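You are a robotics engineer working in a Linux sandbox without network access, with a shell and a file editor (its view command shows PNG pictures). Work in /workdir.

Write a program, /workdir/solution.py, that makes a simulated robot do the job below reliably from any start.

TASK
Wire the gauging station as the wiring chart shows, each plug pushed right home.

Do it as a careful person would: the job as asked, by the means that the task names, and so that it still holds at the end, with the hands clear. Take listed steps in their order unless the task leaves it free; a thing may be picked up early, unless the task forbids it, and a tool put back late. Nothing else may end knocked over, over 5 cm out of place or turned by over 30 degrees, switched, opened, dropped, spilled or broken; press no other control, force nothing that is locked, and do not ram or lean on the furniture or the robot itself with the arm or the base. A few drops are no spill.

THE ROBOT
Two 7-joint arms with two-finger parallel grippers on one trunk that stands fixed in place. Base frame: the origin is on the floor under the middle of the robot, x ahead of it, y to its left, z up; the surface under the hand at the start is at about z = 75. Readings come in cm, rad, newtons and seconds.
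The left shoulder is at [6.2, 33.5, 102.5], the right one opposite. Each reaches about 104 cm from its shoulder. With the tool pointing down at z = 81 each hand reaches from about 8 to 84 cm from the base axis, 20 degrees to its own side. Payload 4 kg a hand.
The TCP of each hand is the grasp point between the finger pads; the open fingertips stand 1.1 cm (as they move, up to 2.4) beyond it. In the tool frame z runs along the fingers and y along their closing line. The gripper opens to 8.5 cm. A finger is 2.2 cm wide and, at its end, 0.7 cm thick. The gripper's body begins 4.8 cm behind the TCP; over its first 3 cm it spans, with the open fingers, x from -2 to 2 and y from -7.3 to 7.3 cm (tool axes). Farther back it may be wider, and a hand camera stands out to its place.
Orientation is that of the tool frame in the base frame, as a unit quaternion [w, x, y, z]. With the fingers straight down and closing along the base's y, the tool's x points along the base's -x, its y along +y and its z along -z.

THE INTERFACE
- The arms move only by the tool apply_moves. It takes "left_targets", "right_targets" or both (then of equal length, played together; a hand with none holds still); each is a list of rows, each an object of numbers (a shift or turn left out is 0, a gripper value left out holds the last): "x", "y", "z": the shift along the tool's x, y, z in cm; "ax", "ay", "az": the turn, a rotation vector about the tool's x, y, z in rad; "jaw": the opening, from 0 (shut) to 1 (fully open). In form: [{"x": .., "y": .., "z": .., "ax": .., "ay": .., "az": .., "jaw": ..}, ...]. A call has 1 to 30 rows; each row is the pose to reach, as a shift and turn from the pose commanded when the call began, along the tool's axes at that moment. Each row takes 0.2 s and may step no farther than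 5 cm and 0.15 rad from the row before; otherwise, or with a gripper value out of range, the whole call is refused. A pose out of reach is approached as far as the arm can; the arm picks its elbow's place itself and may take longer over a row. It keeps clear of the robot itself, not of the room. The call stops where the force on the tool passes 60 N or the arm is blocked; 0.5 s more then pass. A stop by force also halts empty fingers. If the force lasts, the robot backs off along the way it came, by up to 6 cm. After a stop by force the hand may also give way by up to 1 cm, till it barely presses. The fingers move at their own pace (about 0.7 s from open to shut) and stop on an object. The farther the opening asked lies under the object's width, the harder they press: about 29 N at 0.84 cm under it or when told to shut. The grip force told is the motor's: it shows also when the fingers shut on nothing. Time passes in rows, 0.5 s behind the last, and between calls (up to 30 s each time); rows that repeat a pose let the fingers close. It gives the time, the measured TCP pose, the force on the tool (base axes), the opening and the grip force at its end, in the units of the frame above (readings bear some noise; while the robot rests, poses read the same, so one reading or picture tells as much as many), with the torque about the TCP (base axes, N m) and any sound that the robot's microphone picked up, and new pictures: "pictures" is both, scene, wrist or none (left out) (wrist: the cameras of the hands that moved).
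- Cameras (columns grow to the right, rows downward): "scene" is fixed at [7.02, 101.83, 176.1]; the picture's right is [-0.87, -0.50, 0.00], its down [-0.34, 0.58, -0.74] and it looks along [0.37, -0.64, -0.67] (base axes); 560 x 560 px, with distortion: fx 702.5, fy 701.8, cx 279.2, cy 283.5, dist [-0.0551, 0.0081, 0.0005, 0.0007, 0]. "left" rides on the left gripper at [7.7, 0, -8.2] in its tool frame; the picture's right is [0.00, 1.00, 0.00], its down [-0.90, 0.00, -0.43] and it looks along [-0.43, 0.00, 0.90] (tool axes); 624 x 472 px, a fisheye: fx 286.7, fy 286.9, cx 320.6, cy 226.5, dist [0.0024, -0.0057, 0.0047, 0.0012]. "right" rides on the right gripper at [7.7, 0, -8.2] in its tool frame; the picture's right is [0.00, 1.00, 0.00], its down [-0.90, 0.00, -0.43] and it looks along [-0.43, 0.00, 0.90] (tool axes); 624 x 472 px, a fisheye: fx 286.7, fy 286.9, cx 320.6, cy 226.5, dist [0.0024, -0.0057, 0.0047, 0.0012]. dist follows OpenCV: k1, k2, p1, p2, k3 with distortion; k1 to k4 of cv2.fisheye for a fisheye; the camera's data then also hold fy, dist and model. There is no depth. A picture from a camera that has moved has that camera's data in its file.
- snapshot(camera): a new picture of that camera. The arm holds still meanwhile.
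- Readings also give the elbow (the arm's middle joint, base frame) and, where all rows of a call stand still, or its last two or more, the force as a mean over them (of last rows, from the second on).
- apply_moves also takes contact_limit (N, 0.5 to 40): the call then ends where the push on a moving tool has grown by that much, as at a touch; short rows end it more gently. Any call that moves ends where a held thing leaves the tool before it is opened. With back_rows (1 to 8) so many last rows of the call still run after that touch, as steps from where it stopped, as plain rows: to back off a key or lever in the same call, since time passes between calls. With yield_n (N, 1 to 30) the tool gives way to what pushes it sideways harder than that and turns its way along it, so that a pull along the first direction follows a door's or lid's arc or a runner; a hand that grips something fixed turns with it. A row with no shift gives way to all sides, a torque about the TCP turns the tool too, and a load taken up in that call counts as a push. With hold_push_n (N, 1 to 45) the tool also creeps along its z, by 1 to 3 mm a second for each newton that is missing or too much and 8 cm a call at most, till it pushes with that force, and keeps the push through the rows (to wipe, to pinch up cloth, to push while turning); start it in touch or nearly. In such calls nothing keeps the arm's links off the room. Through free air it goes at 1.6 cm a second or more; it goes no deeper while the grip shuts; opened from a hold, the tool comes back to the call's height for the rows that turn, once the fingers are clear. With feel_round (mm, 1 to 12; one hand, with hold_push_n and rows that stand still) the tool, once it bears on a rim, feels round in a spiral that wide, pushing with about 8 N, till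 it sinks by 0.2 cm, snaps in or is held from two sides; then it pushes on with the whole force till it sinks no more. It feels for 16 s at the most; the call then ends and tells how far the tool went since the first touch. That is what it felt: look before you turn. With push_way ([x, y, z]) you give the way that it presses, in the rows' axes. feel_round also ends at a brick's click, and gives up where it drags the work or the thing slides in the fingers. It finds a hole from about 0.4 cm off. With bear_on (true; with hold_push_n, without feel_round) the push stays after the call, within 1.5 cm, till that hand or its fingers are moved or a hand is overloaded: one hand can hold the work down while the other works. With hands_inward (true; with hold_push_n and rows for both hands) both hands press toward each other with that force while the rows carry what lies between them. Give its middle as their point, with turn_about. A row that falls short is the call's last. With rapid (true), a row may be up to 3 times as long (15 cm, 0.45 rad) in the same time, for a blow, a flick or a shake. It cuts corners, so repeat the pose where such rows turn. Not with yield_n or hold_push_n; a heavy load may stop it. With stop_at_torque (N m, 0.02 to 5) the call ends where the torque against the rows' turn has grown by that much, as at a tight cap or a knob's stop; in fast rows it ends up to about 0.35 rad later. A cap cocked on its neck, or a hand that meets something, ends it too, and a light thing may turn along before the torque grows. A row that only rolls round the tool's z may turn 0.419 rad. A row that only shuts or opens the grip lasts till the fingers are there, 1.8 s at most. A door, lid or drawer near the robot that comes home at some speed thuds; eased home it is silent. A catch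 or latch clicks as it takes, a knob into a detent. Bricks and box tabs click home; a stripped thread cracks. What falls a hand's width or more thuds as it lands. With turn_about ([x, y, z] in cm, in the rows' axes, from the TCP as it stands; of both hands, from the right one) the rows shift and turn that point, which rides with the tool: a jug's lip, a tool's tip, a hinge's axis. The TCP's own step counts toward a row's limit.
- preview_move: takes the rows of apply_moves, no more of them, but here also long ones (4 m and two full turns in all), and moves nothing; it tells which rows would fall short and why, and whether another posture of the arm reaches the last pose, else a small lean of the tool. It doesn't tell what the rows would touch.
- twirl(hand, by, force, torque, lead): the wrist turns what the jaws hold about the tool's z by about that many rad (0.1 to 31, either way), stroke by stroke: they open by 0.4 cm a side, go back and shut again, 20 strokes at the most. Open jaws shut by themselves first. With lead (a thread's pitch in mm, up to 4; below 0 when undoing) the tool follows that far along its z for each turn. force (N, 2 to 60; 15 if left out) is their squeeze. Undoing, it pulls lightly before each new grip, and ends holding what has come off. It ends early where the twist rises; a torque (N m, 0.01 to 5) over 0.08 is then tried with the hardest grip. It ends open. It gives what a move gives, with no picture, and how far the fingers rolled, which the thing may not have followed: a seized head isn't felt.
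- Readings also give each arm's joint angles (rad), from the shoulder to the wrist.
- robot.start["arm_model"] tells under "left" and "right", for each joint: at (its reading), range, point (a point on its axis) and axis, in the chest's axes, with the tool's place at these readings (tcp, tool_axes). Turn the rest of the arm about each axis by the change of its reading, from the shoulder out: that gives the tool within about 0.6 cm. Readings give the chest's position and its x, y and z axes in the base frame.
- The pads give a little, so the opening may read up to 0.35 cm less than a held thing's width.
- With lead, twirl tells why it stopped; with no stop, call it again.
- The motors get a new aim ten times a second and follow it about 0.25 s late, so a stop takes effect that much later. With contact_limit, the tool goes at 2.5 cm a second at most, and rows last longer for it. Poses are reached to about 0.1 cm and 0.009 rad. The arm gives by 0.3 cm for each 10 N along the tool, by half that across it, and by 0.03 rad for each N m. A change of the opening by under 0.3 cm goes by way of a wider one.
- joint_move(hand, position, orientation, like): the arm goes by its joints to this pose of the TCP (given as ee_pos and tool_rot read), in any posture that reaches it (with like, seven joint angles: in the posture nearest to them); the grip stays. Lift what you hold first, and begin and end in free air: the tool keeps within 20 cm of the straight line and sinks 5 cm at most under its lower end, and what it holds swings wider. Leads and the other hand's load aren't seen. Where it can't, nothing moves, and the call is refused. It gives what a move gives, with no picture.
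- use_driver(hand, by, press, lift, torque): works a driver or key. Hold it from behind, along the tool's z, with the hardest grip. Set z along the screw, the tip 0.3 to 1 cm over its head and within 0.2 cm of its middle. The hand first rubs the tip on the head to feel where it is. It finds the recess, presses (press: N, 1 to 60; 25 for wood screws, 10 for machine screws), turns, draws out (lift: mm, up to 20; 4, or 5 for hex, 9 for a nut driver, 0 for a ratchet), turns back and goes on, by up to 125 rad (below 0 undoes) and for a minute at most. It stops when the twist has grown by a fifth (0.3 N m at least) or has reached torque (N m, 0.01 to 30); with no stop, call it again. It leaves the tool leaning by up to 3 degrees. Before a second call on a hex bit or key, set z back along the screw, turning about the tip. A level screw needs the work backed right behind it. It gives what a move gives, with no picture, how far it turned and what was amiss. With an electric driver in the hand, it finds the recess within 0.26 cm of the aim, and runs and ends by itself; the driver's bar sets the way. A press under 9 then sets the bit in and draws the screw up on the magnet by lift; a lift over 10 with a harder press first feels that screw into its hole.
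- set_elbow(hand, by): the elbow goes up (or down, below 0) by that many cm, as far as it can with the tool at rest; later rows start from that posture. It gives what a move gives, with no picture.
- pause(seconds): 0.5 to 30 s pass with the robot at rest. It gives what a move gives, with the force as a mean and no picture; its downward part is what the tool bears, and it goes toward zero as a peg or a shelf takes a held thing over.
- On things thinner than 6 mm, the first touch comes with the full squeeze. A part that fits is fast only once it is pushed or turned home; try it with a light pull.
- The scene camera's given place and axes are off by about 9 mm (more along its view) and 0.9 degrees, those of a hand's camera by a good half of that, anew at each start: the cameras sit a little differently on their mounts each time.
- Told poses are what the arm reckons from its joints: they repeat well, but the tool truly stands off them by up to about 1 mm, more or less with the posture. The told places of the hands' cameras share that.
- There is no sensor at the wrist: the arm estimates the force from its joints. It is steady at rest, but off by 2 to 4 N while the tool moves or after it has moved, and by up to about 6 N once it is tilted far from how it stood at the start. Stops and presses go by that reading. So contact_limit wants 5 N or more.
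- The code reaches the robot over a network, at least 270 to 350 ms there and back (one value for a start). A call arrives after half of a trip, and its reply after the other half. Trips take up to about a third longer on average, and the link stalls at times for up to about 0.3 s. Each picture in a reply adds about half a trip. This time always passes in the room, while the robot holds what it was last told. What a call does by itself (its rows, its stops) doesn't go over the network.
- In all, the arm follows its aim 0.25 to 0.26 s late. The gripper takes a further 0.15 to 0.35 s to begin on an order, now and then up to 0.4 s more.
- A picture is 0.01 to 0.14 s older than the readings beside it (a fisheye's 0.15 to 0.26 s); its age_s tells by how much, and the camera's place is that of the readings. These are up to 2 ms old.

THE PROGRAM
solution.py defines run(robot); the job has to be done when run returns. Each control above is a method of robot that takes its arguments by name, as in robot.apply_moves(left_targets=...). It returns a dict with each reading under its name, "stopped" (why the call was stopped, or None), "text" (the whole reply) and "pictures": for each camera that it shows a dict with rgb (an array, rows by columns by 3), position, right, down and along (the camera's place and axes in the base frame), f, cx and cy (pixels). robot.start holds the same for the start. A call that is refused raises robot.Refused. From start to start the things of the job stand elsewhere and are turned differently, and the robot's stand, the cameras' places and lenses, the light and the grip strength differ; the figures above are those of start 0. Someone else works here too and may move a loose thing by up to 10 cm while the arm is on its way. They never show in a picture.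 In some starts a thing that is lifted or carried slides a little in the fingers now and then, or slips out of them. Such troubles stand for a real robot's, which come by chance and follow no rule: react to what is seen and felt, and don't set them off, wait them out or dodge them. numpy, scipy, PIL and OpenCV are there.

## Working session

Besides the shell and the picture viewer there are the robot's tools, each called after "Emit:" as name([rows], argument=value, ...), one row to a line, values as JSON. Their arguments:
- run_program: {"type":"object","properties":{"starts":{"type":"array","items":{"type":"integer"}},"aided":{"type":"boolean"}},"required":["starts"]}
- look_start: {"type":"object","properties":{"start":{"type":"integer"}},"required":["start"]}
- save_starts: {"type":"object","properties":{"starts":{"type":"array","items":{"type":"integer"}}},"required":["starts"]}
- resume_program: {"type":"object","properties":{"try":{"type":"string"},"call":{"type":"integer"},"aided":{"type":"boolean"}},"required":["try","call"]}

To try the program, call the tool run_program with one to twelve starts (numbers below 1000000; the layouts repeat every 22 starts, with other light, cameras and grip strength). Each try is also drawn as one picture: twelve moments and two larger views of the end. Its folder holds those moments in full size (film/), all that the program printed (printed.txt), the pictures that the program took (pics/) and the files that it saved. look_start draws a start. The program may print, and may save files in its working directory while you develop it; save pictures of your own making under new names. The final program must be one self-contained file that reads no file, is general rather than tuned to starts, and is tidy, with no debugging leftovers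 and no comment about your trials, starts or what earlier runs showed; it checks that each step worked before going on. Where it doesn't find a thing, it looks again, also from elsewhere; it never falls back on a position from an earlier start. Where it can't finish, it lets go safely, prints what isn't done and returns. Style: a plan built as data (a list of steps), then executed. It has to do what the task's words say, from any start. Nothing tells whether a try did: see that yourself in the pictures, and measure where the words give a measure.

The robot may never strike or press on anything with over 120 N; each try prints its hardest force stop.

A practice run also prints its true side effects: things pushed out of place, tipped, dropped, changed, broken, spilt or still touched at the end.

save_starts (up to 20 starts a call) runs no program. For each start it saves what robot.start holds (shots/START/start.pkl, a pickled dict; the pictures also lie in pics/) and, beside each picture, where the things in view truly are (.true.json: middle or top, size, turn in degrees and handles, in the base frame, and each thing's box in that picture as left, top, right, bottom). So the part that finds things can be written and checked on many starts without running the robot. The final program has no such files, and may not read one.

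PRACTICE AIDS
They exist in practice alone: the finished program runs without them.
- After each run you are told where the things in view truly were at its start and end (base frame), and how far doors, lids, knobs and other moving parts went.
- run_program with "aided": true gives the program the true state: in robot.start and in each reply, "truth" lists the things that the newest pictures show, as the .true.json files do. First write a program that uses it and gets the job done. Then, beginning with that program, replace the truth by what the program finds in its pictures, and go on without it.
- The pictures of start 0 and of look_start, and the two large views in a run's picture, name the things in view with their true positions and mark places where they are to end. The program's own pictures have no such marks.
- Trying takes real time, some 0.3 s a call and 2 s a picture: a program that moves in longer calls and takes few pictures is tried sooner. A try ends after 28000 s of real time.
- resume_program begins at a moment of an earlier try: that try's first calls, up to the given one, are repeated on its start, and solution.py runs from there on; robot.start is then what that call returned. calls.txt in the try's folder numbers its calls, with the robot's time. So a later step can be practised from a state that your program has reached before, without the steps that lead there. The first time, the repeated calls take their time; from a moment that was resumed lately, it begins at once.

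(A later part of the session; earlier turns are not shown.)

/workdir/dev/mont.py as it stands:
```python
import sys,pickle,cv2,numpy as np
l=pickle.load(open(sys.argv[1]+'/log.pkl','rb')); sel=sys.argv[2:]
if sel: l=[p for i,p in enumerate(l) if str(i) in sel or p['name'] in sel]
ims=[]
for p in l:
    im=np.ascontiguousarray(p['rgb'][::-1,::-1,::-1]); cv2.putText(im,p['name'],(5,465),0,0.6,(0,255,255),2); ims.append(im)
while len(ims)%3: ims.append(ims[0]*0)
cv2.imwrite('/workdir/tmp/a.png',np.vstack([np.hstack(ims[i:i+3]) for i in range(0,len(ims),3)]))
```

```bash
cd /workdir; ls runs; cat runs/*_start3/trace.txt | grep -v ' pic ' | cut -c1-260
```

```text
002_start1
004_start0
005_start0
006_start0
007_start0
008_start0
009_start18
009_start3
009_start7
009_start9
1 5.8 joint left [ 69.55  33.32 123.99] F [0.2 2.6 1.4] w 8.53 lean 0.23 ey 39 q5-7 [ 0.27  0.5  -2.41] turn_wrist_over>to_joints 
2 15.6 joint left [ 69.49  33.42 123.91] F [1.3 1.5 1.1] w 8.53 lean 0.28 ey 41 q5-7 [-2.77 -0.5  -0.02] turn_wrist_over>to_joints 
3 18.7 apply left [ 45.11  26.97 106.89] F [0.7 0.8 0.4] w 8.53 lean -0.03 ey 33 q5-7 [-3.08 -0.95 -0.2 ] travel 
5 23.3 joint right [ 68.13 -12.58 123.41] F [-0.3 -0.2  0.4] w 8.53 lean 0.24 ey -25 q5-7 [-0.29  0.49  2.37] turn_wrist_over>to_joints 
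6 33.2 joint right [ 68.16 -12.61 123.42] F [0.7 0.3 0.1] w 8.53 lean 0.28 ey -24 q5-7 [ 2.77 -0.5   0.02] turn_wrist_over>to_joints 
7 35.7 apply right [ 45.05 -21.99 106.93] F [ 0.9 -1.2  0.5] w 8.53 lean 0.57 ey -18 q5-7 [ 2.72 -1.06  0.19] travel 
## [array([71.69, 43.9 , 79.2 ]), array([ 70.29, -21.6 ,  79.2 ])]
9 39.5 apply right [ 34.01 -27.97 109.97] F [ 0.  -1.3  0.3] w 8.53 lean 0.58 ey -18 q5-7 [ 2.84 -1.45  0.34] go_home>travel 
10 41.8 apply left [66.07 37.38 93.45] F [0.6 1.6 0.7] w 8.53 lean 0.52 ey 47 q5-7 [-2.51 -0.88 -0.36] travel 
12 44.2 apply left [64.51 36.33 91.55] F [ 1.   1.2 -0.3] w 8.53 lean 0.86 ey 60 q5-7 [-2.44 -0.64  0.34] travel 
14 48.7 apply left [64.09 18.95 91.52] F [1.6 1.1 1.5] w 8.53 lean 0.04 ey 22 q5-7 [-2.37 -0.82 -1.63] travel 
16 51.8 apply left [59.9  14.7  89.51] F [1.1 2.  0.7] w 8.53 lean -0.04 ey 22 q5-7 [-1.03 -0.33 -2.52] travel 
18 56.1 apply left [63.62 22.64 92.77] F [0.  1.2 0.3] w 8.53 lean 0.08 ey 25 q5-7 [-2.26 -0.81 -0.94] travel 
20 58.9 apply left [63.83 29.41 92.79] F [ 1.   1.7 -0.1] w 8.53 lean 0.65 ey 53 q5-7 [-2.7  -0.46 -0.33] travel 
22 62.0 apply left [ 36.05  44.03 109.92] F [-0.5  0.7 -0.6] w 8.53 lean 0.61 ey 48 q5-7 [-2.75 -1.43 -0.11] go_home>travel 
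23 64.9 apply right [ 64.67 -14.9   93.27] F [-0.5 -0.8 -0.3] w 8.53 lean 0.82 ey -8 q5-7 [ 2.29 -1.05  0.25] travel 
25 67.6 apply right [63.55 -2.84 91.44] F [ 1.2 -1.5  1.4] w 8.53 lean 1.29 ey 4 q5-7 [ 2.36 -1.22 -0.84] travel 
27 71.1 apply right [63.42 -7.2  91.5 ] F [ 0.2 -0.7  0.5] w 8.53 lean 0.32 ey -17 q5-7 [ 2.12 -0.56  1.11] travel 
29 73.8 apply right [59.65  8.07 89.46] F [ 0.8 -0.3 -0.9] w 8.53 lean 1.26 ey 7 q5-7 [ 1.99 -0.7  -0.11] travel 
31 76.1 apply right [63.08  3.04 92.68] F [-0.2 -1.4  0.4] w 8.53 lean 0.84 ey -3 q5-7 [ 1.74 -0.89  0.32] travel 
33 78.9 apply right [62.74 -9.82 92.67] F [ 0.9  0.3 -0.2] w 8.53 lean 1.25 ey 4 q5-7 [ 2.36 -1.07  0.07] travel 
35 82.3 apply right [ 34.   -28.02 109.97] F [ 0.3 -1.   0.1] w 8.53 lean 0.75 ey -14 q5-7 [ 2.75 -1.51  0.47] go_home>travel 
36 86.3 apply left [ 70.24  15.97 118.88] F [1.6 0.6 1.2] w 8.53 lean 0.43 ey 37 q5-7 [-1.98 -0.78 -1.11] travel 
38 90.0 apply left [ 52.77  35.29 101.38] F [0.6 0.1 0.5] w 8.53 lean 0.66 ey 49 q5-7 [-2.57 -1.34 -0.42] travel 
40 92.7 apply right [ 51.57 -14.6  101.3 ] F [-0.4 -0.9  1.1] w 8.53 lean 0.90 ey -8 q5-7 [ 2.41 -1.5   0.21] travel 
```

```bash
cd /workdir; grep -h -E "short|REFUS|##|leant" runs/009_*/trace.txt | cut -c1-330; python3 dev/mont.py runs/009_start7 0 1 2 3 5 6 8 10 11 14 15 16
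```

```text
## [array([72.27, 20.9 , 79.2 ]), array([ 71.85, -41.6 ,  79.2 ])]
40 94.7 apply right [ 40.87 -31.55 106.99] F [-1.7  0.  -0.4] w 8.52 lean 0.52 ey -26 q5-7 [0.33 0.07 2.56] travel ['right hand out of reach, approached as far as the arm can: row 8 (row 8: joint 4 at its end (1 is at the shoulder); short by 1.0 cm and 0.105 rad)']
## [array([71.69, 43.9 , 79.2 ]), array([ 70.29, -21.6 ,  79.2 ])]
## [array([68.24, 36.3 , 79.2 ]), array([ 66.04, -26.7 ,  79.2 ])]
## [array([59.94, 25.3 , 79.2 ]), array([ 60.49, -37.3 ,  79.2 ])]
38 85.5 apply left [ 43.22  13.81 103.58] F [ 0.5 -0.1 -0.5] w 8.51 lean -0.05 ey 27 q5-7 [-3.06 -1.11 -0.51] travel ['left hand out of reach, approached as far as the arm can: row 8 (row 8: joint 3, 5 at its end (1 is at the shoulder); short by 3.8 cm and 0.122 rad)']
41 95.6 apply right [ 36.84 -30.11 106.94] F [-3.2  1.3 -1.7] w 8.51 lean 0.79 ey -26 q5-7 [0.09 0.24 2.77] travel ['right hand out of reach, approached as far as the arm can: row 7 (row 7: joint 4 at its end (1 is at the shoulder); short by 0.3 cm and 0.052 rad)']
```

View /workdir/tmp/a.png

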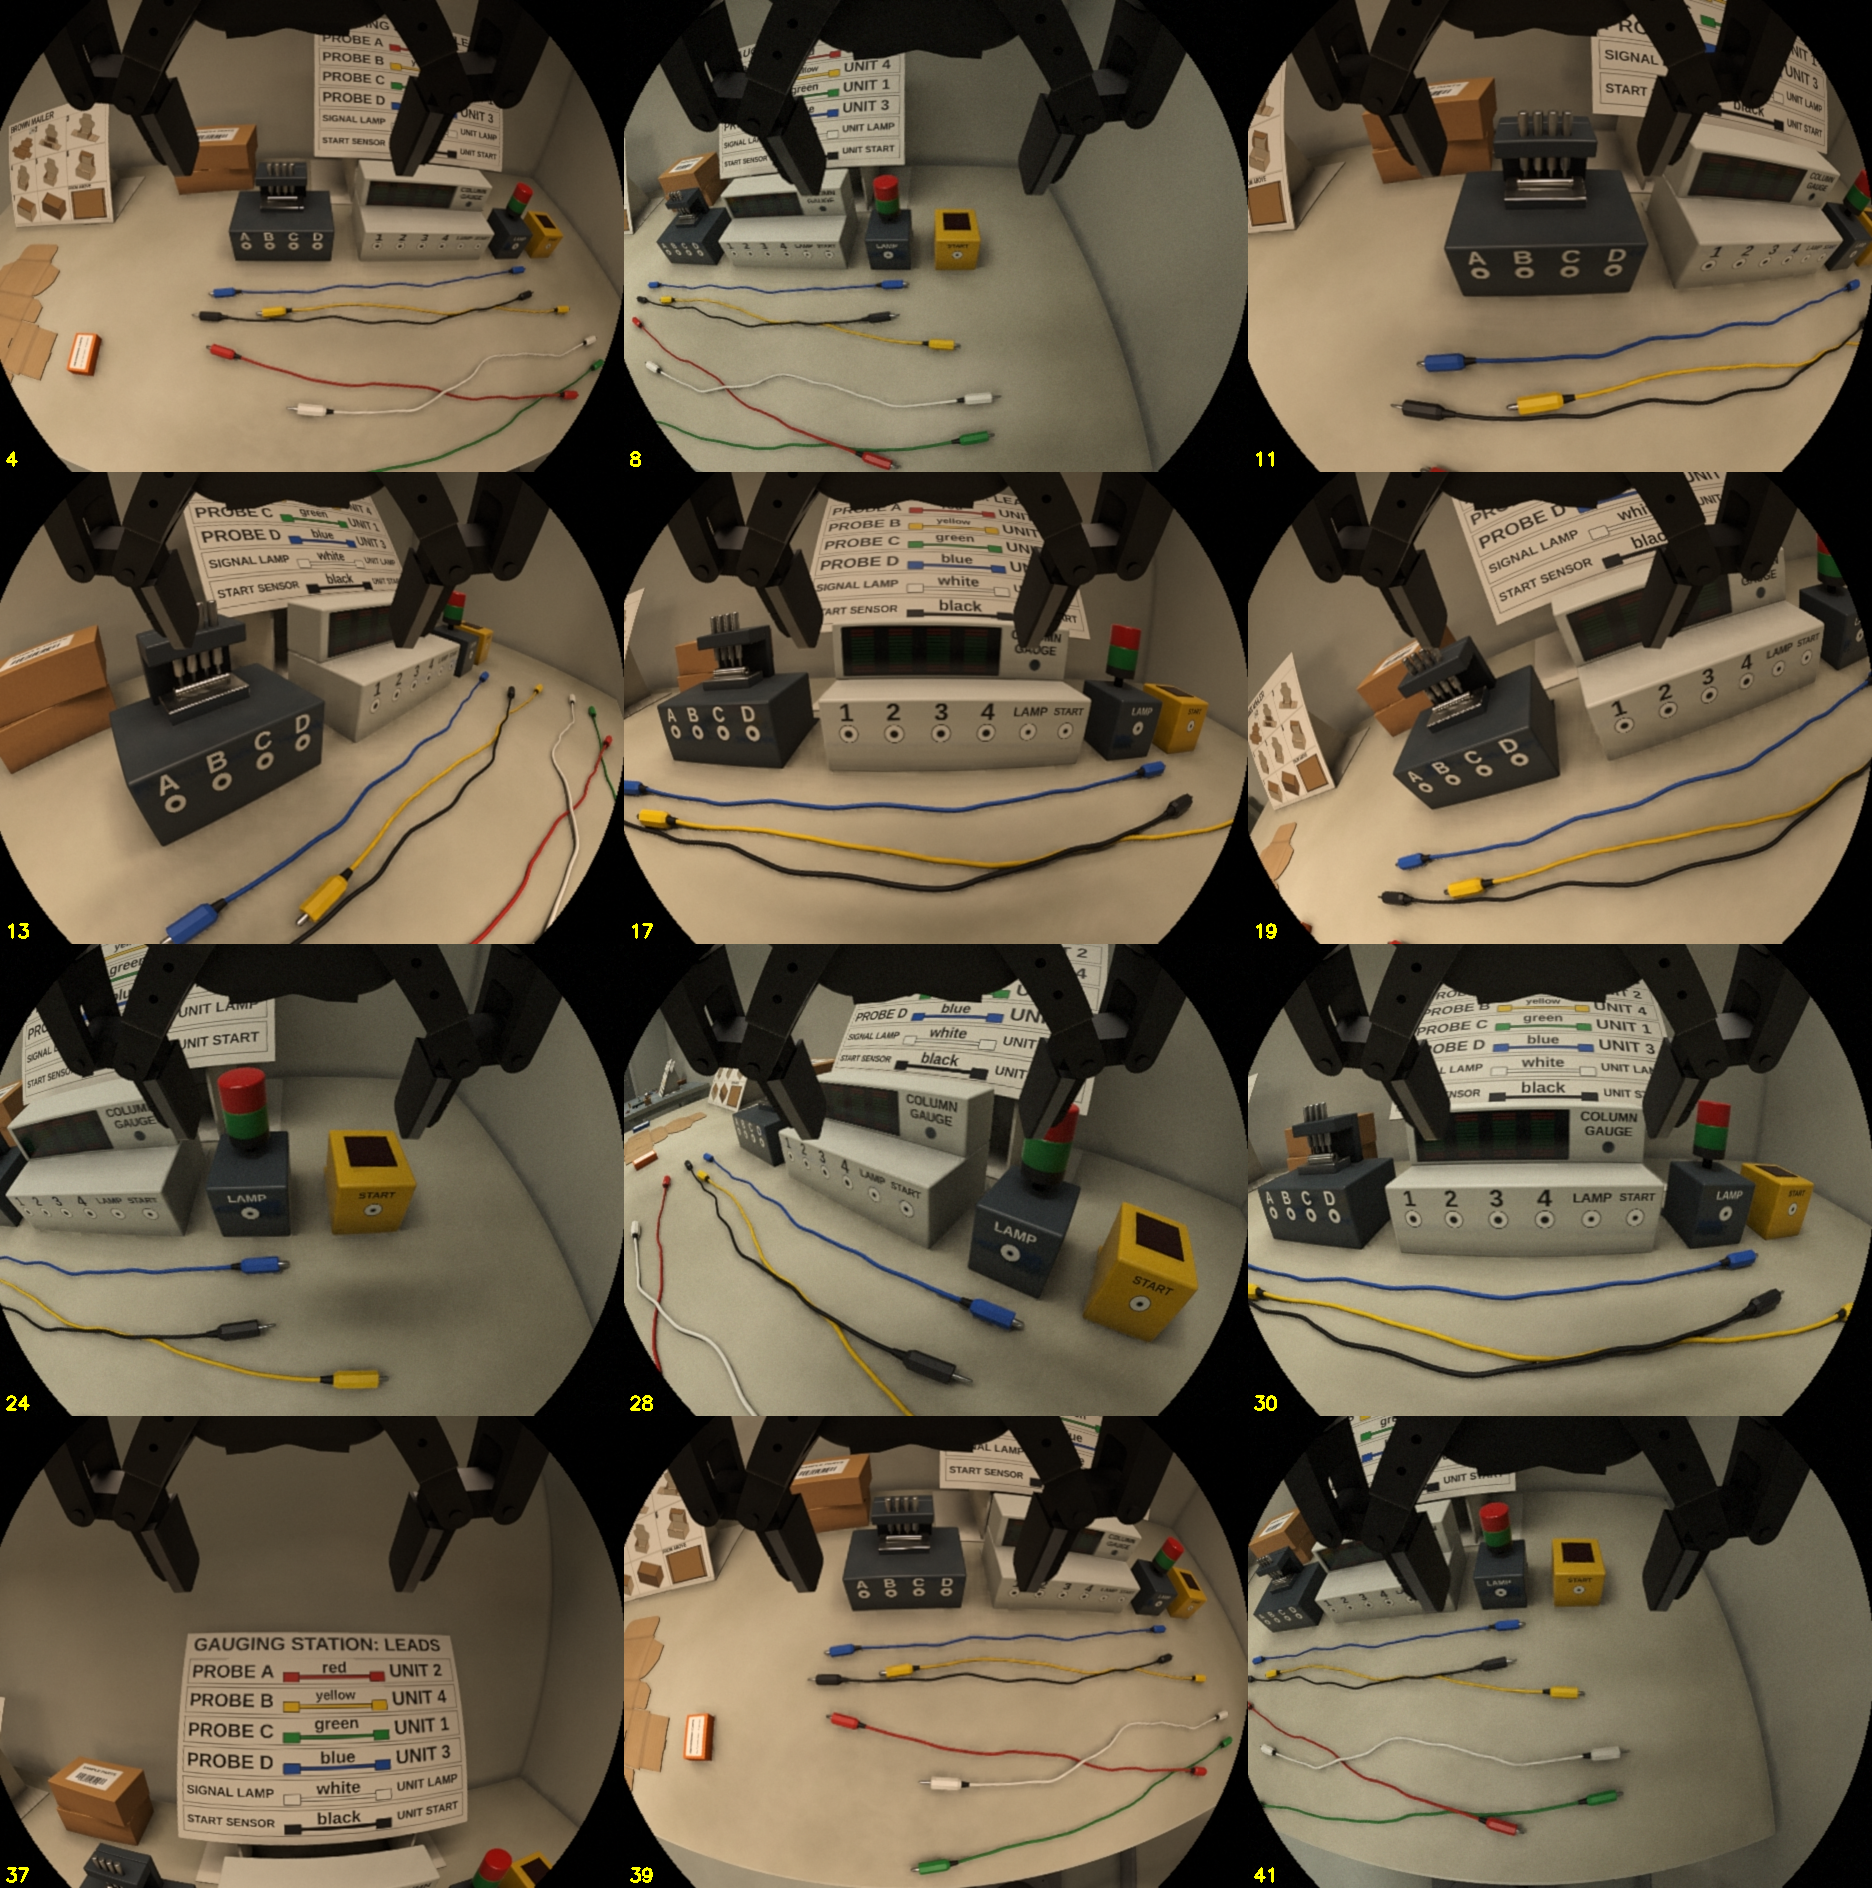

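```bash
cd /workdir && ls -la . src dev tmp runs && cat src/a_head.py src/b_arm.py
```

```text
.:
total 56
drwxr-xr-x  9 agent agent  4096 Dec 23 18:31 .
drwxr-xr-x 22 root  root   4096 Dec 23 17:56 ..
drwxr-xr-x  2 agent agent  4096 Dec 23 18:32 dev
drwxr-xr-x  2 agent agent  4096 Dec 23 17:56 pics
drwxr-xr-x 12 agent agent  4096 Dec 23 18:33 runs
drwxr-xr-x 26 agent agent  4096 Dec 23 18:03 shots
-rw-r--r--  1 agent agent 18535 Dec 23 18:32 solution.py
drwxr-xr-x  2 agent agent  4096 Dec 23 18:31 src
drwxr-xr-x  3 agent agent  4096 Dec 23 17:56 start0
drwxr-xr-x  2 agent agent  4096 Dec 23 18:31 tmp

dev:
total 28
drwxr-xr-x 2 agent agent 4096 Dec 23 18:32 .
drwxr-xr-x 9 agent agent 4096 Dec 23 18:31 ..
-rw-r--r-- 1 agent agent 3639 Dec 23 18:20 base.py
-rw-r--r-- 1 agent agent 2321 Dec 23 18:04 geo.py
-rw-r--r-- 1 agent agent 1576 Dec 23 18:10 kin.py
-rw-r--r-- 1 agent agent  457 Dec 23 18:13 mont.py
-rw-r--r-- 1 agent agent 2249 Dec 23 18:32 wrap.py

runs:
total 48
drwxr-xr-x 12 agent agent 4096 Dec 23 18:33 .
drwxr-xr-x  9 agent agent 4096 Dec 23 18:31 ..
drwxr-xr-x  3 agent agent 4096 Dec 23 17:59 002_start1
drwxr-xr-x  4 agent agent 4096 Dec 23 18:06 004_start0
drwxr-xr-x  4 agent agent 4096 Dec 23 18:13 005_start0
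drwxr-xr-x  4 agent agent 4096 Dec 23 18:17 006_start0
drwxr-xr-x  4 agent agent 4096 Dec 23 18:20 007_start0
drwxr-xr-x  4 agent agent 4096 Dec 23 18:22 008_start0
drwxr-xr-x  4 agent agent 4096 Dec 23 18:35 009_start18
drwxr-xr-x  4 agent agent 4096 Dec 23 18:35 009_start3
drwxr-xr-x  4 agent agent 4096 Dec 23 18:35 009_start7
drwxr-xr-x  4 agent agent 4096 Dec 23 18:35 009_start9

src:
total 32
drwxr-xr-x 2 agent agent 4096 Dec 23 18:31 .
drwxr-xr-x 9 agent agent 4096 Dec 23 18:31 ..
-rw-r--r-- 1 agent agent 1064 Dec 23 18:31 a_head.py
-rw-r--r-- 1 agent agent 8272 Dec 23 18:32 b_arm.py
-rw-r--r-- 1 agent agent 1979 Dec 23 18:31 c_view.py
-rw-r--r-- 1 agent agent 3893 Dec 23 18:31 d_station.py

tmp:
total 10268
drwxr-xr-x 2 agent agent    4096 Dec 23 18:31 .
drwxr-xr-x 9 agent agent    4096 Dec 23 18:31 ..
-rw-r--r-- 1 agent agent 4715276 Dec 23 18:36 a.png
-rw-r--r-- 1 agent agent   15208 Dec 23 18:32 lib.py
-rw-r--r-- 1 agent agent 2860813 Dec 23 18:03 m0.png
-rw-r--r-- 1 agent agent 2894828 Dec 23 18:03 m1.png
-rw-r--r-- 1 agent agent    1078 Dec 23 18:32 run1.py
-rw-r--r-- 1 agent agent    1009 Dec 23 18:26 st.py
-rw-r--r-- 1 agent agent     750 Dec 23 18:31 t.py
"""Wires the gauging station as its chart shows.

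Lengths are in cm, angles in rad, forces in N; places are in the robot's base frame.
"""
from collections import namedtuple

import cv2
import numpy as np
from scipy import ndimage, optimize
from scipy.spatial.transform import Rotation

TABLE = 75.0
UP = np.array([0.0, 0.0, 1.0])
SOCKET_HEIGHT = 4.2
CAMERA = np.array([7.7, 0.0, -8.2])


class Trouble(Exception):
    """A step did not work out."""


def unit(v):
    return np.asarray(v, float) / np.linalg.norm(v)


def turn(rotvec):
    return cv2.Rodrigues(np.asarray(rotvec, float))[0]


def rotvec(matrix):
    return Rotation.from_matrix(matrix).as_rotvec()


def wrap(angle):
    return (angle + np.pi) % (2 * np.pi) - np.pi


def ahead(heading):
    return np.array([np.cos(heading), np.sin(heading), 0.0])


def attitude(heading, tilt=0.0, roll=0.0):
    """Tool axes: fingers down, camera behind, fingertips swung ahead by tilt and left by roll."""
    return turn([0, 0, heading]) @ turn([roll, 0, 0]) @ turn([0, -tilt, 0]) @ np.diag([-1.0, 1, -1])


# ---------------------------------------------------------------- arms

class Chain:
    """Kinematics of one arm."""

    def __init__(self, start, hand):
        model = start["arm_model"][hand]
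        chest, origin = np.array(start["chest axes"]).T, np.array(start["chest position"])
        self.rest, self.limit = np.array(model["at"]), np.array(model["range"])
        self.points = np.array(model["point"]) @ chest.T + origin
        self.axes = np.array([unit(chest @ axis) for axis in model["axis"]])
        self.tcp = chest @ model["tcp"] + origin
        self.tool = Rotation.from_matrix(chest @ np.array(model["tool_axes"]).T).as_matrix()

    def forward(self, q):
        """TCP, tool axes, and each joint's point and axis."""
        rot, shift, points, axes = np.eye(3), np.zeros(3), [], []
        for point, axis, angle in zip(self.points, self.axes, np.asarray(q) - self.rest):
            points.append(rot @ point + shift)
            axes.append(rot @ axis)
            rot = rot @ turn(axis * angle)
            shift = points[-1] - rot @ point
        return rot @ self.tcp + shift, rot @ self.tool, np.array(points), np.array(axes)

    @staticmethod
    def lean(points):
        """How far the elbow is swung to the left about the line from shoulder to wrist."""
        line = unit(points[5] - points[1])
        left = unit([-line[1], line[0], 0.0])
        elbow = points[3] - points[1]
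        return np.arctan2(elbow @ left, elbow @ np.cross(line, left))

    def inverse(self, pos, rot, seed, lean):
        """Joint angles near seed for a pose and an elbow lean, or None."""
        q = np.array(seed, float)
        for _ in range(40):
            tcp, tool, points, axes = self.forward(q)
            now = self.lean(points)
            error = np.r_[(pos - tcp) / 30, rotvec(rot @ tool.T), lean - now]
            if np.abs(error).max() < 2e-3:
                return wrap(q)
            jac = np.vstack([np.cross(axes, tcp - points).T / 30, axes.T, np.zeros(7)])
            for i in range(4):
                moved = points.copy()
                moved[i + 1:] += 1e-4 * np.cross(axes[i], points[i + 1:] - points[i])
                jac[6, i] = (self.lean(moved) - now) / 1e-4
            step = np.linalg.solve(jac.T @ jac + 1e-4 * np.eye(7), jac.T @ error)
            q += step * min(1.0, 0.4 / np.abs(step).max())
        return None


class Arm:
    """One arm with its gripper and camera.

    It works with the wrist turned over, which puts the stops of the last joint behind the hand,
    and with the elbow leaning left, away from the wall at the bench's right end.
    """
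    TURN_OVER = {"left": (-0.75, 0.25, -0.9, 1.5, 0.35), "right": (1.05, 0.25, 0.9, 1.5, -0.35)}
    HOME = {"left": (36.0, 44.0, 110.0), "right": (34.0, -28.0, 110.0)}
    JOINT_ROOM = np.array([0.15, 0.15, 0.15, 0.08, 0.12, 0.15, 0.2])

    def __init__(self, robot, hand):
        self.robot, self.hand = robot, hand
        self.chain = Chain(robot.start, hand)
        self.mount = np.zeros(6)
        *upper, twist = self.TURN_OVER[hand]
        self.seed = np.r_[upper, twist - np.sign(twist) * np.pi, -1.2, 0.0]
        self.read(robot.start)
        self.aim = self.pos, self.rot

    def read(self, reply):
        w, x, y, z = reply[self.hand + "_tool_rot"]
        self.rot = Rotation.from_quat([x, y, z, w]).as_matrix()
        self.pos = np.array(reply[self.hand + "_ee_pos"], float)
        self.force = np.array(reply[self.hand + "_wrist_force"], float)
        self.width = reply[self.hand + "_gripper_width"]
        self.joints = np.array(reply[self.hand + "_joint angles"], float)
        self.text = reply["text"]

    def look(self):
        return View(self.robot.snapshot(camera=self.hand)["pictures"][self.hand], self.mount)

    def posture(self, pos, rot):
        """Joint angles that reach a pose with room at every joint, or None."""
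        chain = self.chain
        wrist = pos - rot[:, 2] * np.linalg.norm(chain.tcp - chain.points[5])
        if np.linalg.norm(wrist - chain.points[1]) > 72.0:
            return None
        for lean in (0.3, 0.5, 0.75, 1.0):
            q = chain.inverse(pos, rot, self.seed, lean)
            if q is None:
                continue
            if q[5] > 0:
                q[4:] = wrap(q[4] + np.pi), -q[5], wrap(q[6] + np.pi)
            room = np.minimum(q - chain.limit[:, 0], chain.limit[:, 1] - q)
            if (room > self.JOINT_ROOM).all() and q[4] * self.seed[4] > 0 and q[1] > 0:
                return q
        return None

    def to_joints(self, q, pose=None):
        pos, rot = pose or self.chain.forward(q)[:2]
        x, y, z, w = Rotation.from_matrix(rot).as_quat().tolist()
        try:
            reply = self.robot.joint_move(hand=self.hand, position=pos.tolist(),
                                          orientation=[w, x, y, z], like=np.asarray(q).tolist())
        except self.robot.Refused as refusal:
            raise Trouble(f"the {self.hand} arm cannot go there: {refusal}")
        self.read(reply)
        self.aim = (self.pos, self.rot) if reply["stopped"] else (pos, rot)
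        if reply["stopped"] or np.linalg.norm(self.pos - pos) > 1.5:
            raise Trouble(f"the {self.hand} arm was stopped: {reply['stopped']}")

    def turn_wrist_over(self):
        *upper, twist = self.TURN_OVER[self.hand]
        self.to_joints(np.r_[upper, twist, 0.5, np.clip(self.joints[6], -2.8, 2.8)])
        self.to_joints(np.r_[self.seed[:5], -0.5, 0.0])

    def rows(self, path, jaw=None):
        """Rows for apply_moves through a list of poses."""
        pos, rot = self.aim
        rows = [dict(zip(("x", "y", "z", "ax", "ay", "az"),
                         np.r_[rot.T @ (p - pos), rotvec(rot.T @ r)].tolist())) for p, r in path]
        return [dict(row, jaw=jaw / 8.5) for row in rows] if jaw is not None else rows

    def follow(self, waypoints, jaw=None, stride=4.0, rest=0, **options):
        """Moves in straight lines through (place, axes) pairs; returns why it stopped early, or None."""
        path, (pos, rot) = [], self.aim
        for goal, goal_rot in waypoints:
            spin = rotvec(rot.T @ goal_rot)
            n = int(np.ceil(max(np.linalg.norm(goal - pos) / stride, np.linalg.norm(spin) / 0.13, 1)))
            path += [(pos + (goal - pos) * i / n, rot @ turn(spin * i / n)) for i in range(1, n + 1)]
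            pos, rot = path[-1]
        path += path[-1:] * rest
        while path:
            n = next((i for i, (_, r) in enumerate(path[:30])
                      if np.linalg.norm(rotvec(self.aim[1].T @ r)) > 2.0), 30)
            part, path = path[:n], path[n:]
            reply = self.robot.apply_moves(**{self.hand + "_targets": self.rows(part, jaw)}, **options)
            self.read(reply)
            self.aim = part[-1]
            short = (np.linalg.norm(self.pos - self.aim[0]) > 2.0
                     or np.linalg.norm(rotvec(self.rot.T @ self.aim[1])) > 0.08 or "short" in self.text)
            if reply["stopped"] or short or "hold_push_n" in options:
                self.aim = self.pos, self.rot
                return reply["stopped"] or ("fell short" if short else None)
        return None

    def move(self, pos=None, rot=None, **options):
        pos = self.aim[0] if pos is None else np.asarray(pos, float)
        return self.follow([(pos, self.aim[1] if rot is None else rot)], **options)

    def travel(self, pos, rot, **options):
        """Goes through free air in a straight line, turning the hand the way its wrist allows."""
        pos = np.asarray(pos, float)
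        q = self.posture(pos, rot)
        if q is None:
            raise Trouble(f"{pos.round()} is out of the {self.hand} arm's reach")
        waypoints = [(pos, rot)]
        if abs(q[6] - self.joints[6]) > 2.0:
            waypoints.insert(0, ((self.aim[0] + pos) / 2, self.chain.forward((q + self.joints) / 2)[1]))
        stop = self.follow(waypoints, **options)
        if stop == "fell short":
            self.to_joints(q, (pos, rot))
        elif stop:
            raise Trouble(f"the {self.hand} arm was stopped: {stop}")

    def go_home(self):
        home = np.array(self.HOME[self.hand])
        if np.linalg.norm(self.pos - home) > 2.0:
            self.travel(home, attitude(0.0, 0.1))
```

```bash
cd /workdir && cat src/c_view.py src/d_station.py dev/wrap.py dev/mont.py dev/geo.py tmp/run1.py
```

```text
# ---------------------------------------------------------------- pictures

class View:
    """A hand camera's picture; mount is the camera's shift and turn from its told pose."""

    def __init__(self, picture, mount):
        self.rgb = picture["rgb"].astype(np.float32)
        self.told = np.array(picture["position"], float), np.array(
            [picture["right"], picture["down"], picture["along"]], float)
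        self.focal = np.array([picture["f"], picture["fy"]])
        self.centre = np.array([picture["cx"], picture["cy"]])
        self.dist = np.array(picture["dist"], float)
        self.set_mount(mount)

    def set_mount(self, mount):
        pos, axes = self.told
        self.pos, self.axes = pos + axes.T @ mount[:3], turn(mount[3:]).T @ axes

    def project(self, points):
        local = (np.asarray(points, float) - self.pos) @ self.axes.T
        radius = np.hypot(local[..., 0], local[..., 1]) + 1e-9
        angle = np.arctan2(radius, local[..., 2])
        bent = angle * np.polyval(np.r_[self.dist[::-1], 1.0], angle * angle)
        return self.centre + self.focal * local[..., :2] * (bent / radius)[..., None]

    def sample(self, points):
        """Colours at a two-dimensional array of points."""
        return cv2.remap(self.rgb, self.project(points).astype(np.float32), None, cv2.INTER_LINEAR)


def grid(origin, first, a, second, b):
    """The points origin + a[i] * first + b[j] * second."""
    return origin + a[:, None, None] * np.asarray(first) + b[None, :, None] * np.asarray(second)


def peaks(score, size, floor):
    """Indices of the local maxima over floor, best first."""
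    found = np.argwhere((score == ndimage.maximum_filter(score, size)) & (score > floor))
    return sorted(map(tuple, found), key=lambda index: -score[index])


def camera_pose(place, heading, tilt, roll=0.0):
    """The hand's pose that puts its camera at a place."""
    rot = attitude(heading, tilt, roll)
    return place - rot @ CAMERA, rot


# ---------------------------------------------------------------- the station

def ring_pattern(panel, step, blur):
    """A socket from the front: dark hole, light ring, dark rim, then the panel's shade."""
    ticks = np.arange(-round(1.1 / step), round(1.1 / step) + 1) * step
    radius = np.hypot(*np.meshgrid(ticks, ticks))
    shade = np.select([radius < 0.28, radius < 0.8, radius < 0.88], [0.05, 1.0, 0.1], panel)
    return cv2.GaussianBlur(shade.astype(np.float32), (0, 0), blur / step)


def find_row(views):
    """The two ends of the row of sockets, left one first, from distant views; or None."""
    xs, ys = np.arange(40.0, 90.0, 0.2), np.arange(70.0, -70.0, -0.1)
    pattern, spots = ring_pattern(0.2, 0.1, 0.15), []
    for view in views:
        strips = (view.sample(grid([x, 0, TABLE + SOCKET_HEIGHT], UP, np.arange(-11, 12) * 0.1, [0, 1, 0], ys))
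                  for x in xs)
        score = np.array([cv2.matchTemplate(s.mean(2), pattern, cv2.TM_CCOEFF_NORMED)[0] for s in strips])
        spots += [(xs[i], ys[j + 11], score[i, j]) for i, j in peaks(score, (25, 25), 0.8)[:12]]
    best, best_score = None, 0.0
    places, scores = np.array(spots).reshape(-1, 3)[:, :2], np.array(spots).reshape(-1, 3)[:, 2]
    for a in places:
        for b in places:
            if a[1] - b[1] < 30.0:
                continue
            along = unit(b - a)
            near = np.abs((places - a) @ [along[1], -along[0]]) < 1.2
            if near.sum() >= 5 and scores[near].sum() > best_score:
                best, best_score = places[near], scores[near].sum()
    if best is None:
        return None
    line = np.polyfit(best[:, 1], best[:, 0], 1)
    return [np.array([np.polyval(line, y), y, TABLE + SOCKET_HEIGHT]) for y in (best[:, 1].max(), best[:, 1].min())]


def find_rings(view, origin, left, span):
    """Sockets on the upright plane through origin: (offset to the left, pixel, panel colour)."""
    step = 0.05
    us, vs = np.arange(span[0], span[1], step), np.arange(-2.4, 2.4, step)
    points = grid(origin, UP, vs, left, us)
    image = view.sample(points)
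    grey = image.mean(2)
    score = np.max([cv2.matchTemplate(grey, ring_pattern(panel, step, 0.07), cv2.TM_CCOEFF_NORMED)
                    for panel in (0.15, 0.5, 0.85)], axis=0)
    margin, rings = (len(vs) - len(score)) // 2, []
    for i, j in peaks(score, 61, 0.8):
        if not (0 < i < score.shape[0] - 1 and 0 < j < score.shape[1] - 1):
            continue
        di, dj = ((a - c) / (2 * (a - 2 * b + c)) for a, b, c in (score[i - 1:i + 2, j], score[i, j - 1:j + 2]))
        point = points[i + margin, j + margin] + (di * UP + dj * left) * step
        sight = point - view.pos
        if np.linalg.norm(sight) < 40.0 and abs(unit(sight) @ left) < 0.75:
            panel = np.median(image[i + margin - 4:i + margin + 5, [j, j + 2 * margin]], axis=(0, 1))
            rings.append(((point - origin) @ left, view.project(point), panel / grey[i + margin, j + margin + 11]))
    return rings


def adjust(sightings, guesses, hands):
    """Fits the sockets' places and the cameras' mounts to (hand, view, socket number, pixel) sightings."""
    def unpack(x):
        return {hand: x[6 * i:6 * i + 6] for i, hand in enumerate(hands)}, x[6 * len(hands):].reshape(-1, 3)

    def misfit(x):
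        mounts, places = unpack(x)
        for hand, view in {(hand, view) for hand, view, _, _ in sightings}:
            view.set_mount(mounts[hand])
        errors = [view.project(places[k]) - pixel for _, view, k, pixel in sightings]
        priors = [mount / np.repeat([1.0, 0.02], 3) for mount in mounts.values()]
        return np.concatenate(errors + priors + [(places - guesses).ravel() / 5.0])

    fit = optimize.least_squares(misfit, np.r_[np.zeros(6 * len(hands)), guesses.ravel()], loss="soft_l1")
    return (*unpack(fit.x), np.median(np.abs(fit.fun[:2 * len(sightings)])))




# ---- development logging
import pickle as _pickle
np.set_printoptions(precision=2, suppress=True, linewidth=200)
class _Spy:
    def __init__(s, r):
        s._r = r; s.start = r.start; s.Refused = r.Refused; s.n = 0; s.f = open('trace.txt', 'w'); s.pics = []
        s.chain = {h: Chain(r.start, h) for h in ('left', 'right')}
    def __getattr__(s, name):
        def call(**kw):
            import traceback
            who = '>'.join(f.name for f in traceback.extract_stack()[:-1] if f.filename.endswith('solution.py') and f.name not in ('run', '_run', '<module>', 'follow', 'move', 'look'))
            try: d = getattr(s._r, name)(**kw)
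            except s.Refused as e:
                print('REFUSED', name, e, who, file=s.f, flush=True); raise
            s.n += 1
            if name == 'snapshot':
                p = d['pictures'][kw['camera']]
                s.pics.append(dict(p, name=f'{s.n} ' + who[-45:], n=s.n, hand=kw['camera'], truth=d.get('truth'), state=s.last if hasattr(s, 'last') else None))
                print(s.n, 'pic', len(s.pics) - 1, kw['camera'], who, file=s.f, flush=True)
            elif 'left_ee_pos' in d:
                s.last = {k: v for k, v in d.items() if k not in ('pictures', 'text')}
                hs = [h for h in ('left', 'right') if h + '_targets' in kw or kw.get('hand') == h]
                ex = [l[:150] for l in d['text'].split('\n') if not l.startswith(('left_', 'right_', 'chest', 't:', 'left joints', 'right joints', 'stops so'))]
                for h in hs:
                    q = d[h + '_joint angles']
                    print(s.n, d['t'], name[:5], h, np.array(d[h + '_ee_pos']), 'F', np.array(d[h + '_wrist_force']), 'w', d[h + '_gripper_width'],
                          'lean %.2f' % Chain.lean(s.chain[h].forward(q)[2]), 'ey %.0f' % d[h + '_elbow'][1], 'q5-7', np.array(q[4:]), who, ex or '', file=s.f, flush=True)
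            return d
        return call
_run = run
def run(robot):
    spy = _Spy(robot)
    import builtins
    def _p(*a, **k):
        if 'file' not in k: builtins.print('##', *a, file=spy.f, flush=True)
        builtins.print(*a, **k)
    globals()['print'] = _p
    try: _run(spy)
    finally:
        _pickle.dump(spy.pics, open('log.pkl', 'wb'))
import sys,pickle,cv2,numpy as np
l=pickle.load(open(sys.argv[1]+'/log.pkl','rb')); sel=sys.argv[2:]
if sel: l=[p for i,p in enumerate(l) if str(i) in sel or p['name'] in sel]
ims=[]
for p in l:
    im=np.ascontiguousarray(p['rgb'][::-1,::-1,::-1]); cv2.putText(im,p['name'],(5,465),0,0.6,(0,255,255),2); ims.append(im)
while len(ims)%3: ims.append(ims[0]*0)
cv2.imwrite('/workdir/tmp/a.png',np.vstack([np.hstack(ims[i:i+3]) for i in range(0,len(ims),3)]))
import numpy as np, cv2, json, pickle
from scipy.spatial.transform import Rotation as Rot
def load(path):
    p=json.load(open(path.replace('.png','.json')))
    for k in ('position','right','down','along','dist'): p[k]=np.array(p[k],float)
    p['rgb']=cv2.imread(path)[:,:,::-1].copy()
    return p
def axes(p): return np.array([p['right'],p['down'],p['along']],float)
def project(p,P):
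    P=np.asarray(P,float); c=(P-p['position'])@axes(p).T
    x,y,z=c[...,0],c[...,1],c[...,2]; k=p['dist']
    if p['model']=='fisheye':
        r=np.hypot(x,y)+1e-12; t=np.arctan2(r,z); t2=t*t
        s=t*(1+t2*(k[0]+t2*(k[1]+t2*(k[2]+t2*k[3]))))/r
        u,v=x*s,y*s
    else:
        x=x/z;y=y/z;r2=x*x+y*y; s=1+r2*(k[0]+r2*(k[1]+r2*k[4]))
        u=x*s+2*k[2]*x*y+k[3]*(r2+2*x*x); v=y*s+k[2]*(r2+2*y*y)+2*k[3]*x*y
    return np.stack([p['cx']+p['f']*u,p['cy']+p['fy']*v],-1)
def ray(p,uv):
    uv=np.asarray(uv,float); u=(uv[...,0]-p['cx'])/p['f']; v=(uv[...,1]-p['cy'])/p['fy']; k=p['dist']
    if p['model']=='fisheye':
        d=np.hypot(u,v)+1e-12; t=d.copy()
        for _ in range(8):
            t2=t*t; t=d/(1+t2*(k[0]+t2*(k[1]+t2*(k[2]+t2*k[3]))))
        c=np.stack([np.sin(t)*u/d,np.sin(t)*v/d,np.cos(t)],-1)
    else:
        x,y=u.copy(),v.copy()
        for _ in range(8):
            r2=x*x+y*y; s=1+r2*(k[0]+r2*(k[1]+r2*k[4]))
            x=(u-2*k[2]*x*y-k[3]*(r2+2*x*x))/s; y=(v-k[2]*(r2+2*y*y)-2*k[3]*x*y)/s
        c=np.stack([x,y,np.ones_like(x)],-1); c/=np.linalg.norm(c,axis=-1,keepdims=True)
    return c@axes(p)
def on_z(p,uv,z):
    d=ray(p,uv); return p['position']+d*((z-p['position'][2])/d[...,2])[...,None]
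def plane(p,o,eu,ev,nu,nv,interp=cv2.INTER_CUBIC):
    U,V=np.meshgrid(np.arange(nu),np.arange(nv))
    P=np.asarray(o,float)+U[...,None]*np.asarray(eu,float)+V[...,None]*np.asarray(ev,float)
    m=project(p,P).astype(np.float32)
    return cv2.remap(p['rgb'],m[...,0],m[...,1],interp)
def top(p,z=75,s=0.1,x1=100,y1=60,x0=20,y0=-60):
    return plane(p,[x1,y1,z],[0,-s,0],[-s,0,0],int((y1-y0)/s),int((x1-x0)/s))
def triang(ps,uvs):
    A=np.zeros((3,3));b=np.zeros(3)
    for p,uv in zip(ps,uvs):
        d=ray(p,uv); M=np.eye(3)-np.outer(d,d); A+=M; b+=M@p['position']
    return np.linalg.solve(A,b)
def save(n,im): cv2.imwrite(n,np.ascontiguousarray(im[:,:,::-1]) if im.ndim==3 else im)
def run(robot):
    arms={h:Arm(robot,h) for h in ('left','right')}
    L,R=arms['left'],arms['right']
    views=[]
    for a,y in ((L,27),(R,-22)):
        a.turn_wrist_over()
        a.travel(*camera_pose(np.array([35,y,112.]),0,0.35)); views.append(a.look())
    ends=find_row(views); print(ends)
    left=unit(ends[0]-ends[1]); face=np.arctan2(-left[0],left[1]); n=np.linalg.norm(ends[0]-ends[1])
    for a,o in ((L,R),(R,L)):
        o.go_home()
        for f,az,el,roll in ((0.1,0,0.9,0),(0.2,-0.65,0.65,0),(0.3,0.65,0.65,0),(0.45,0,0.45,0),(0.35,0,0.75,0.4),(0.2,0,0.75,-0.4)):
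            f=f if a is L else 1-f
            t=ends[0]-left*n*f; h=face+az
            ray=ahead(h)*np.cos(el)-UP*np.sin(el)
            try: a.travel(*camera_pose(t-25*ray,h,np.pi/2-el-0.36,roll))
            except Trouble as e: print(e); continue
            a.look()
    R.go_home()
    L.travel(*camera_pose(ends[0]-left*28-ahead(face)*12+UP*38,face,0.95)); L.look()
    for a,u in ((L,9),(R,59)):
        a.travel(*camera_pose(ends[0]-left*u-ahead(face)*27+UP*30,face,0.05)); a.look()
```

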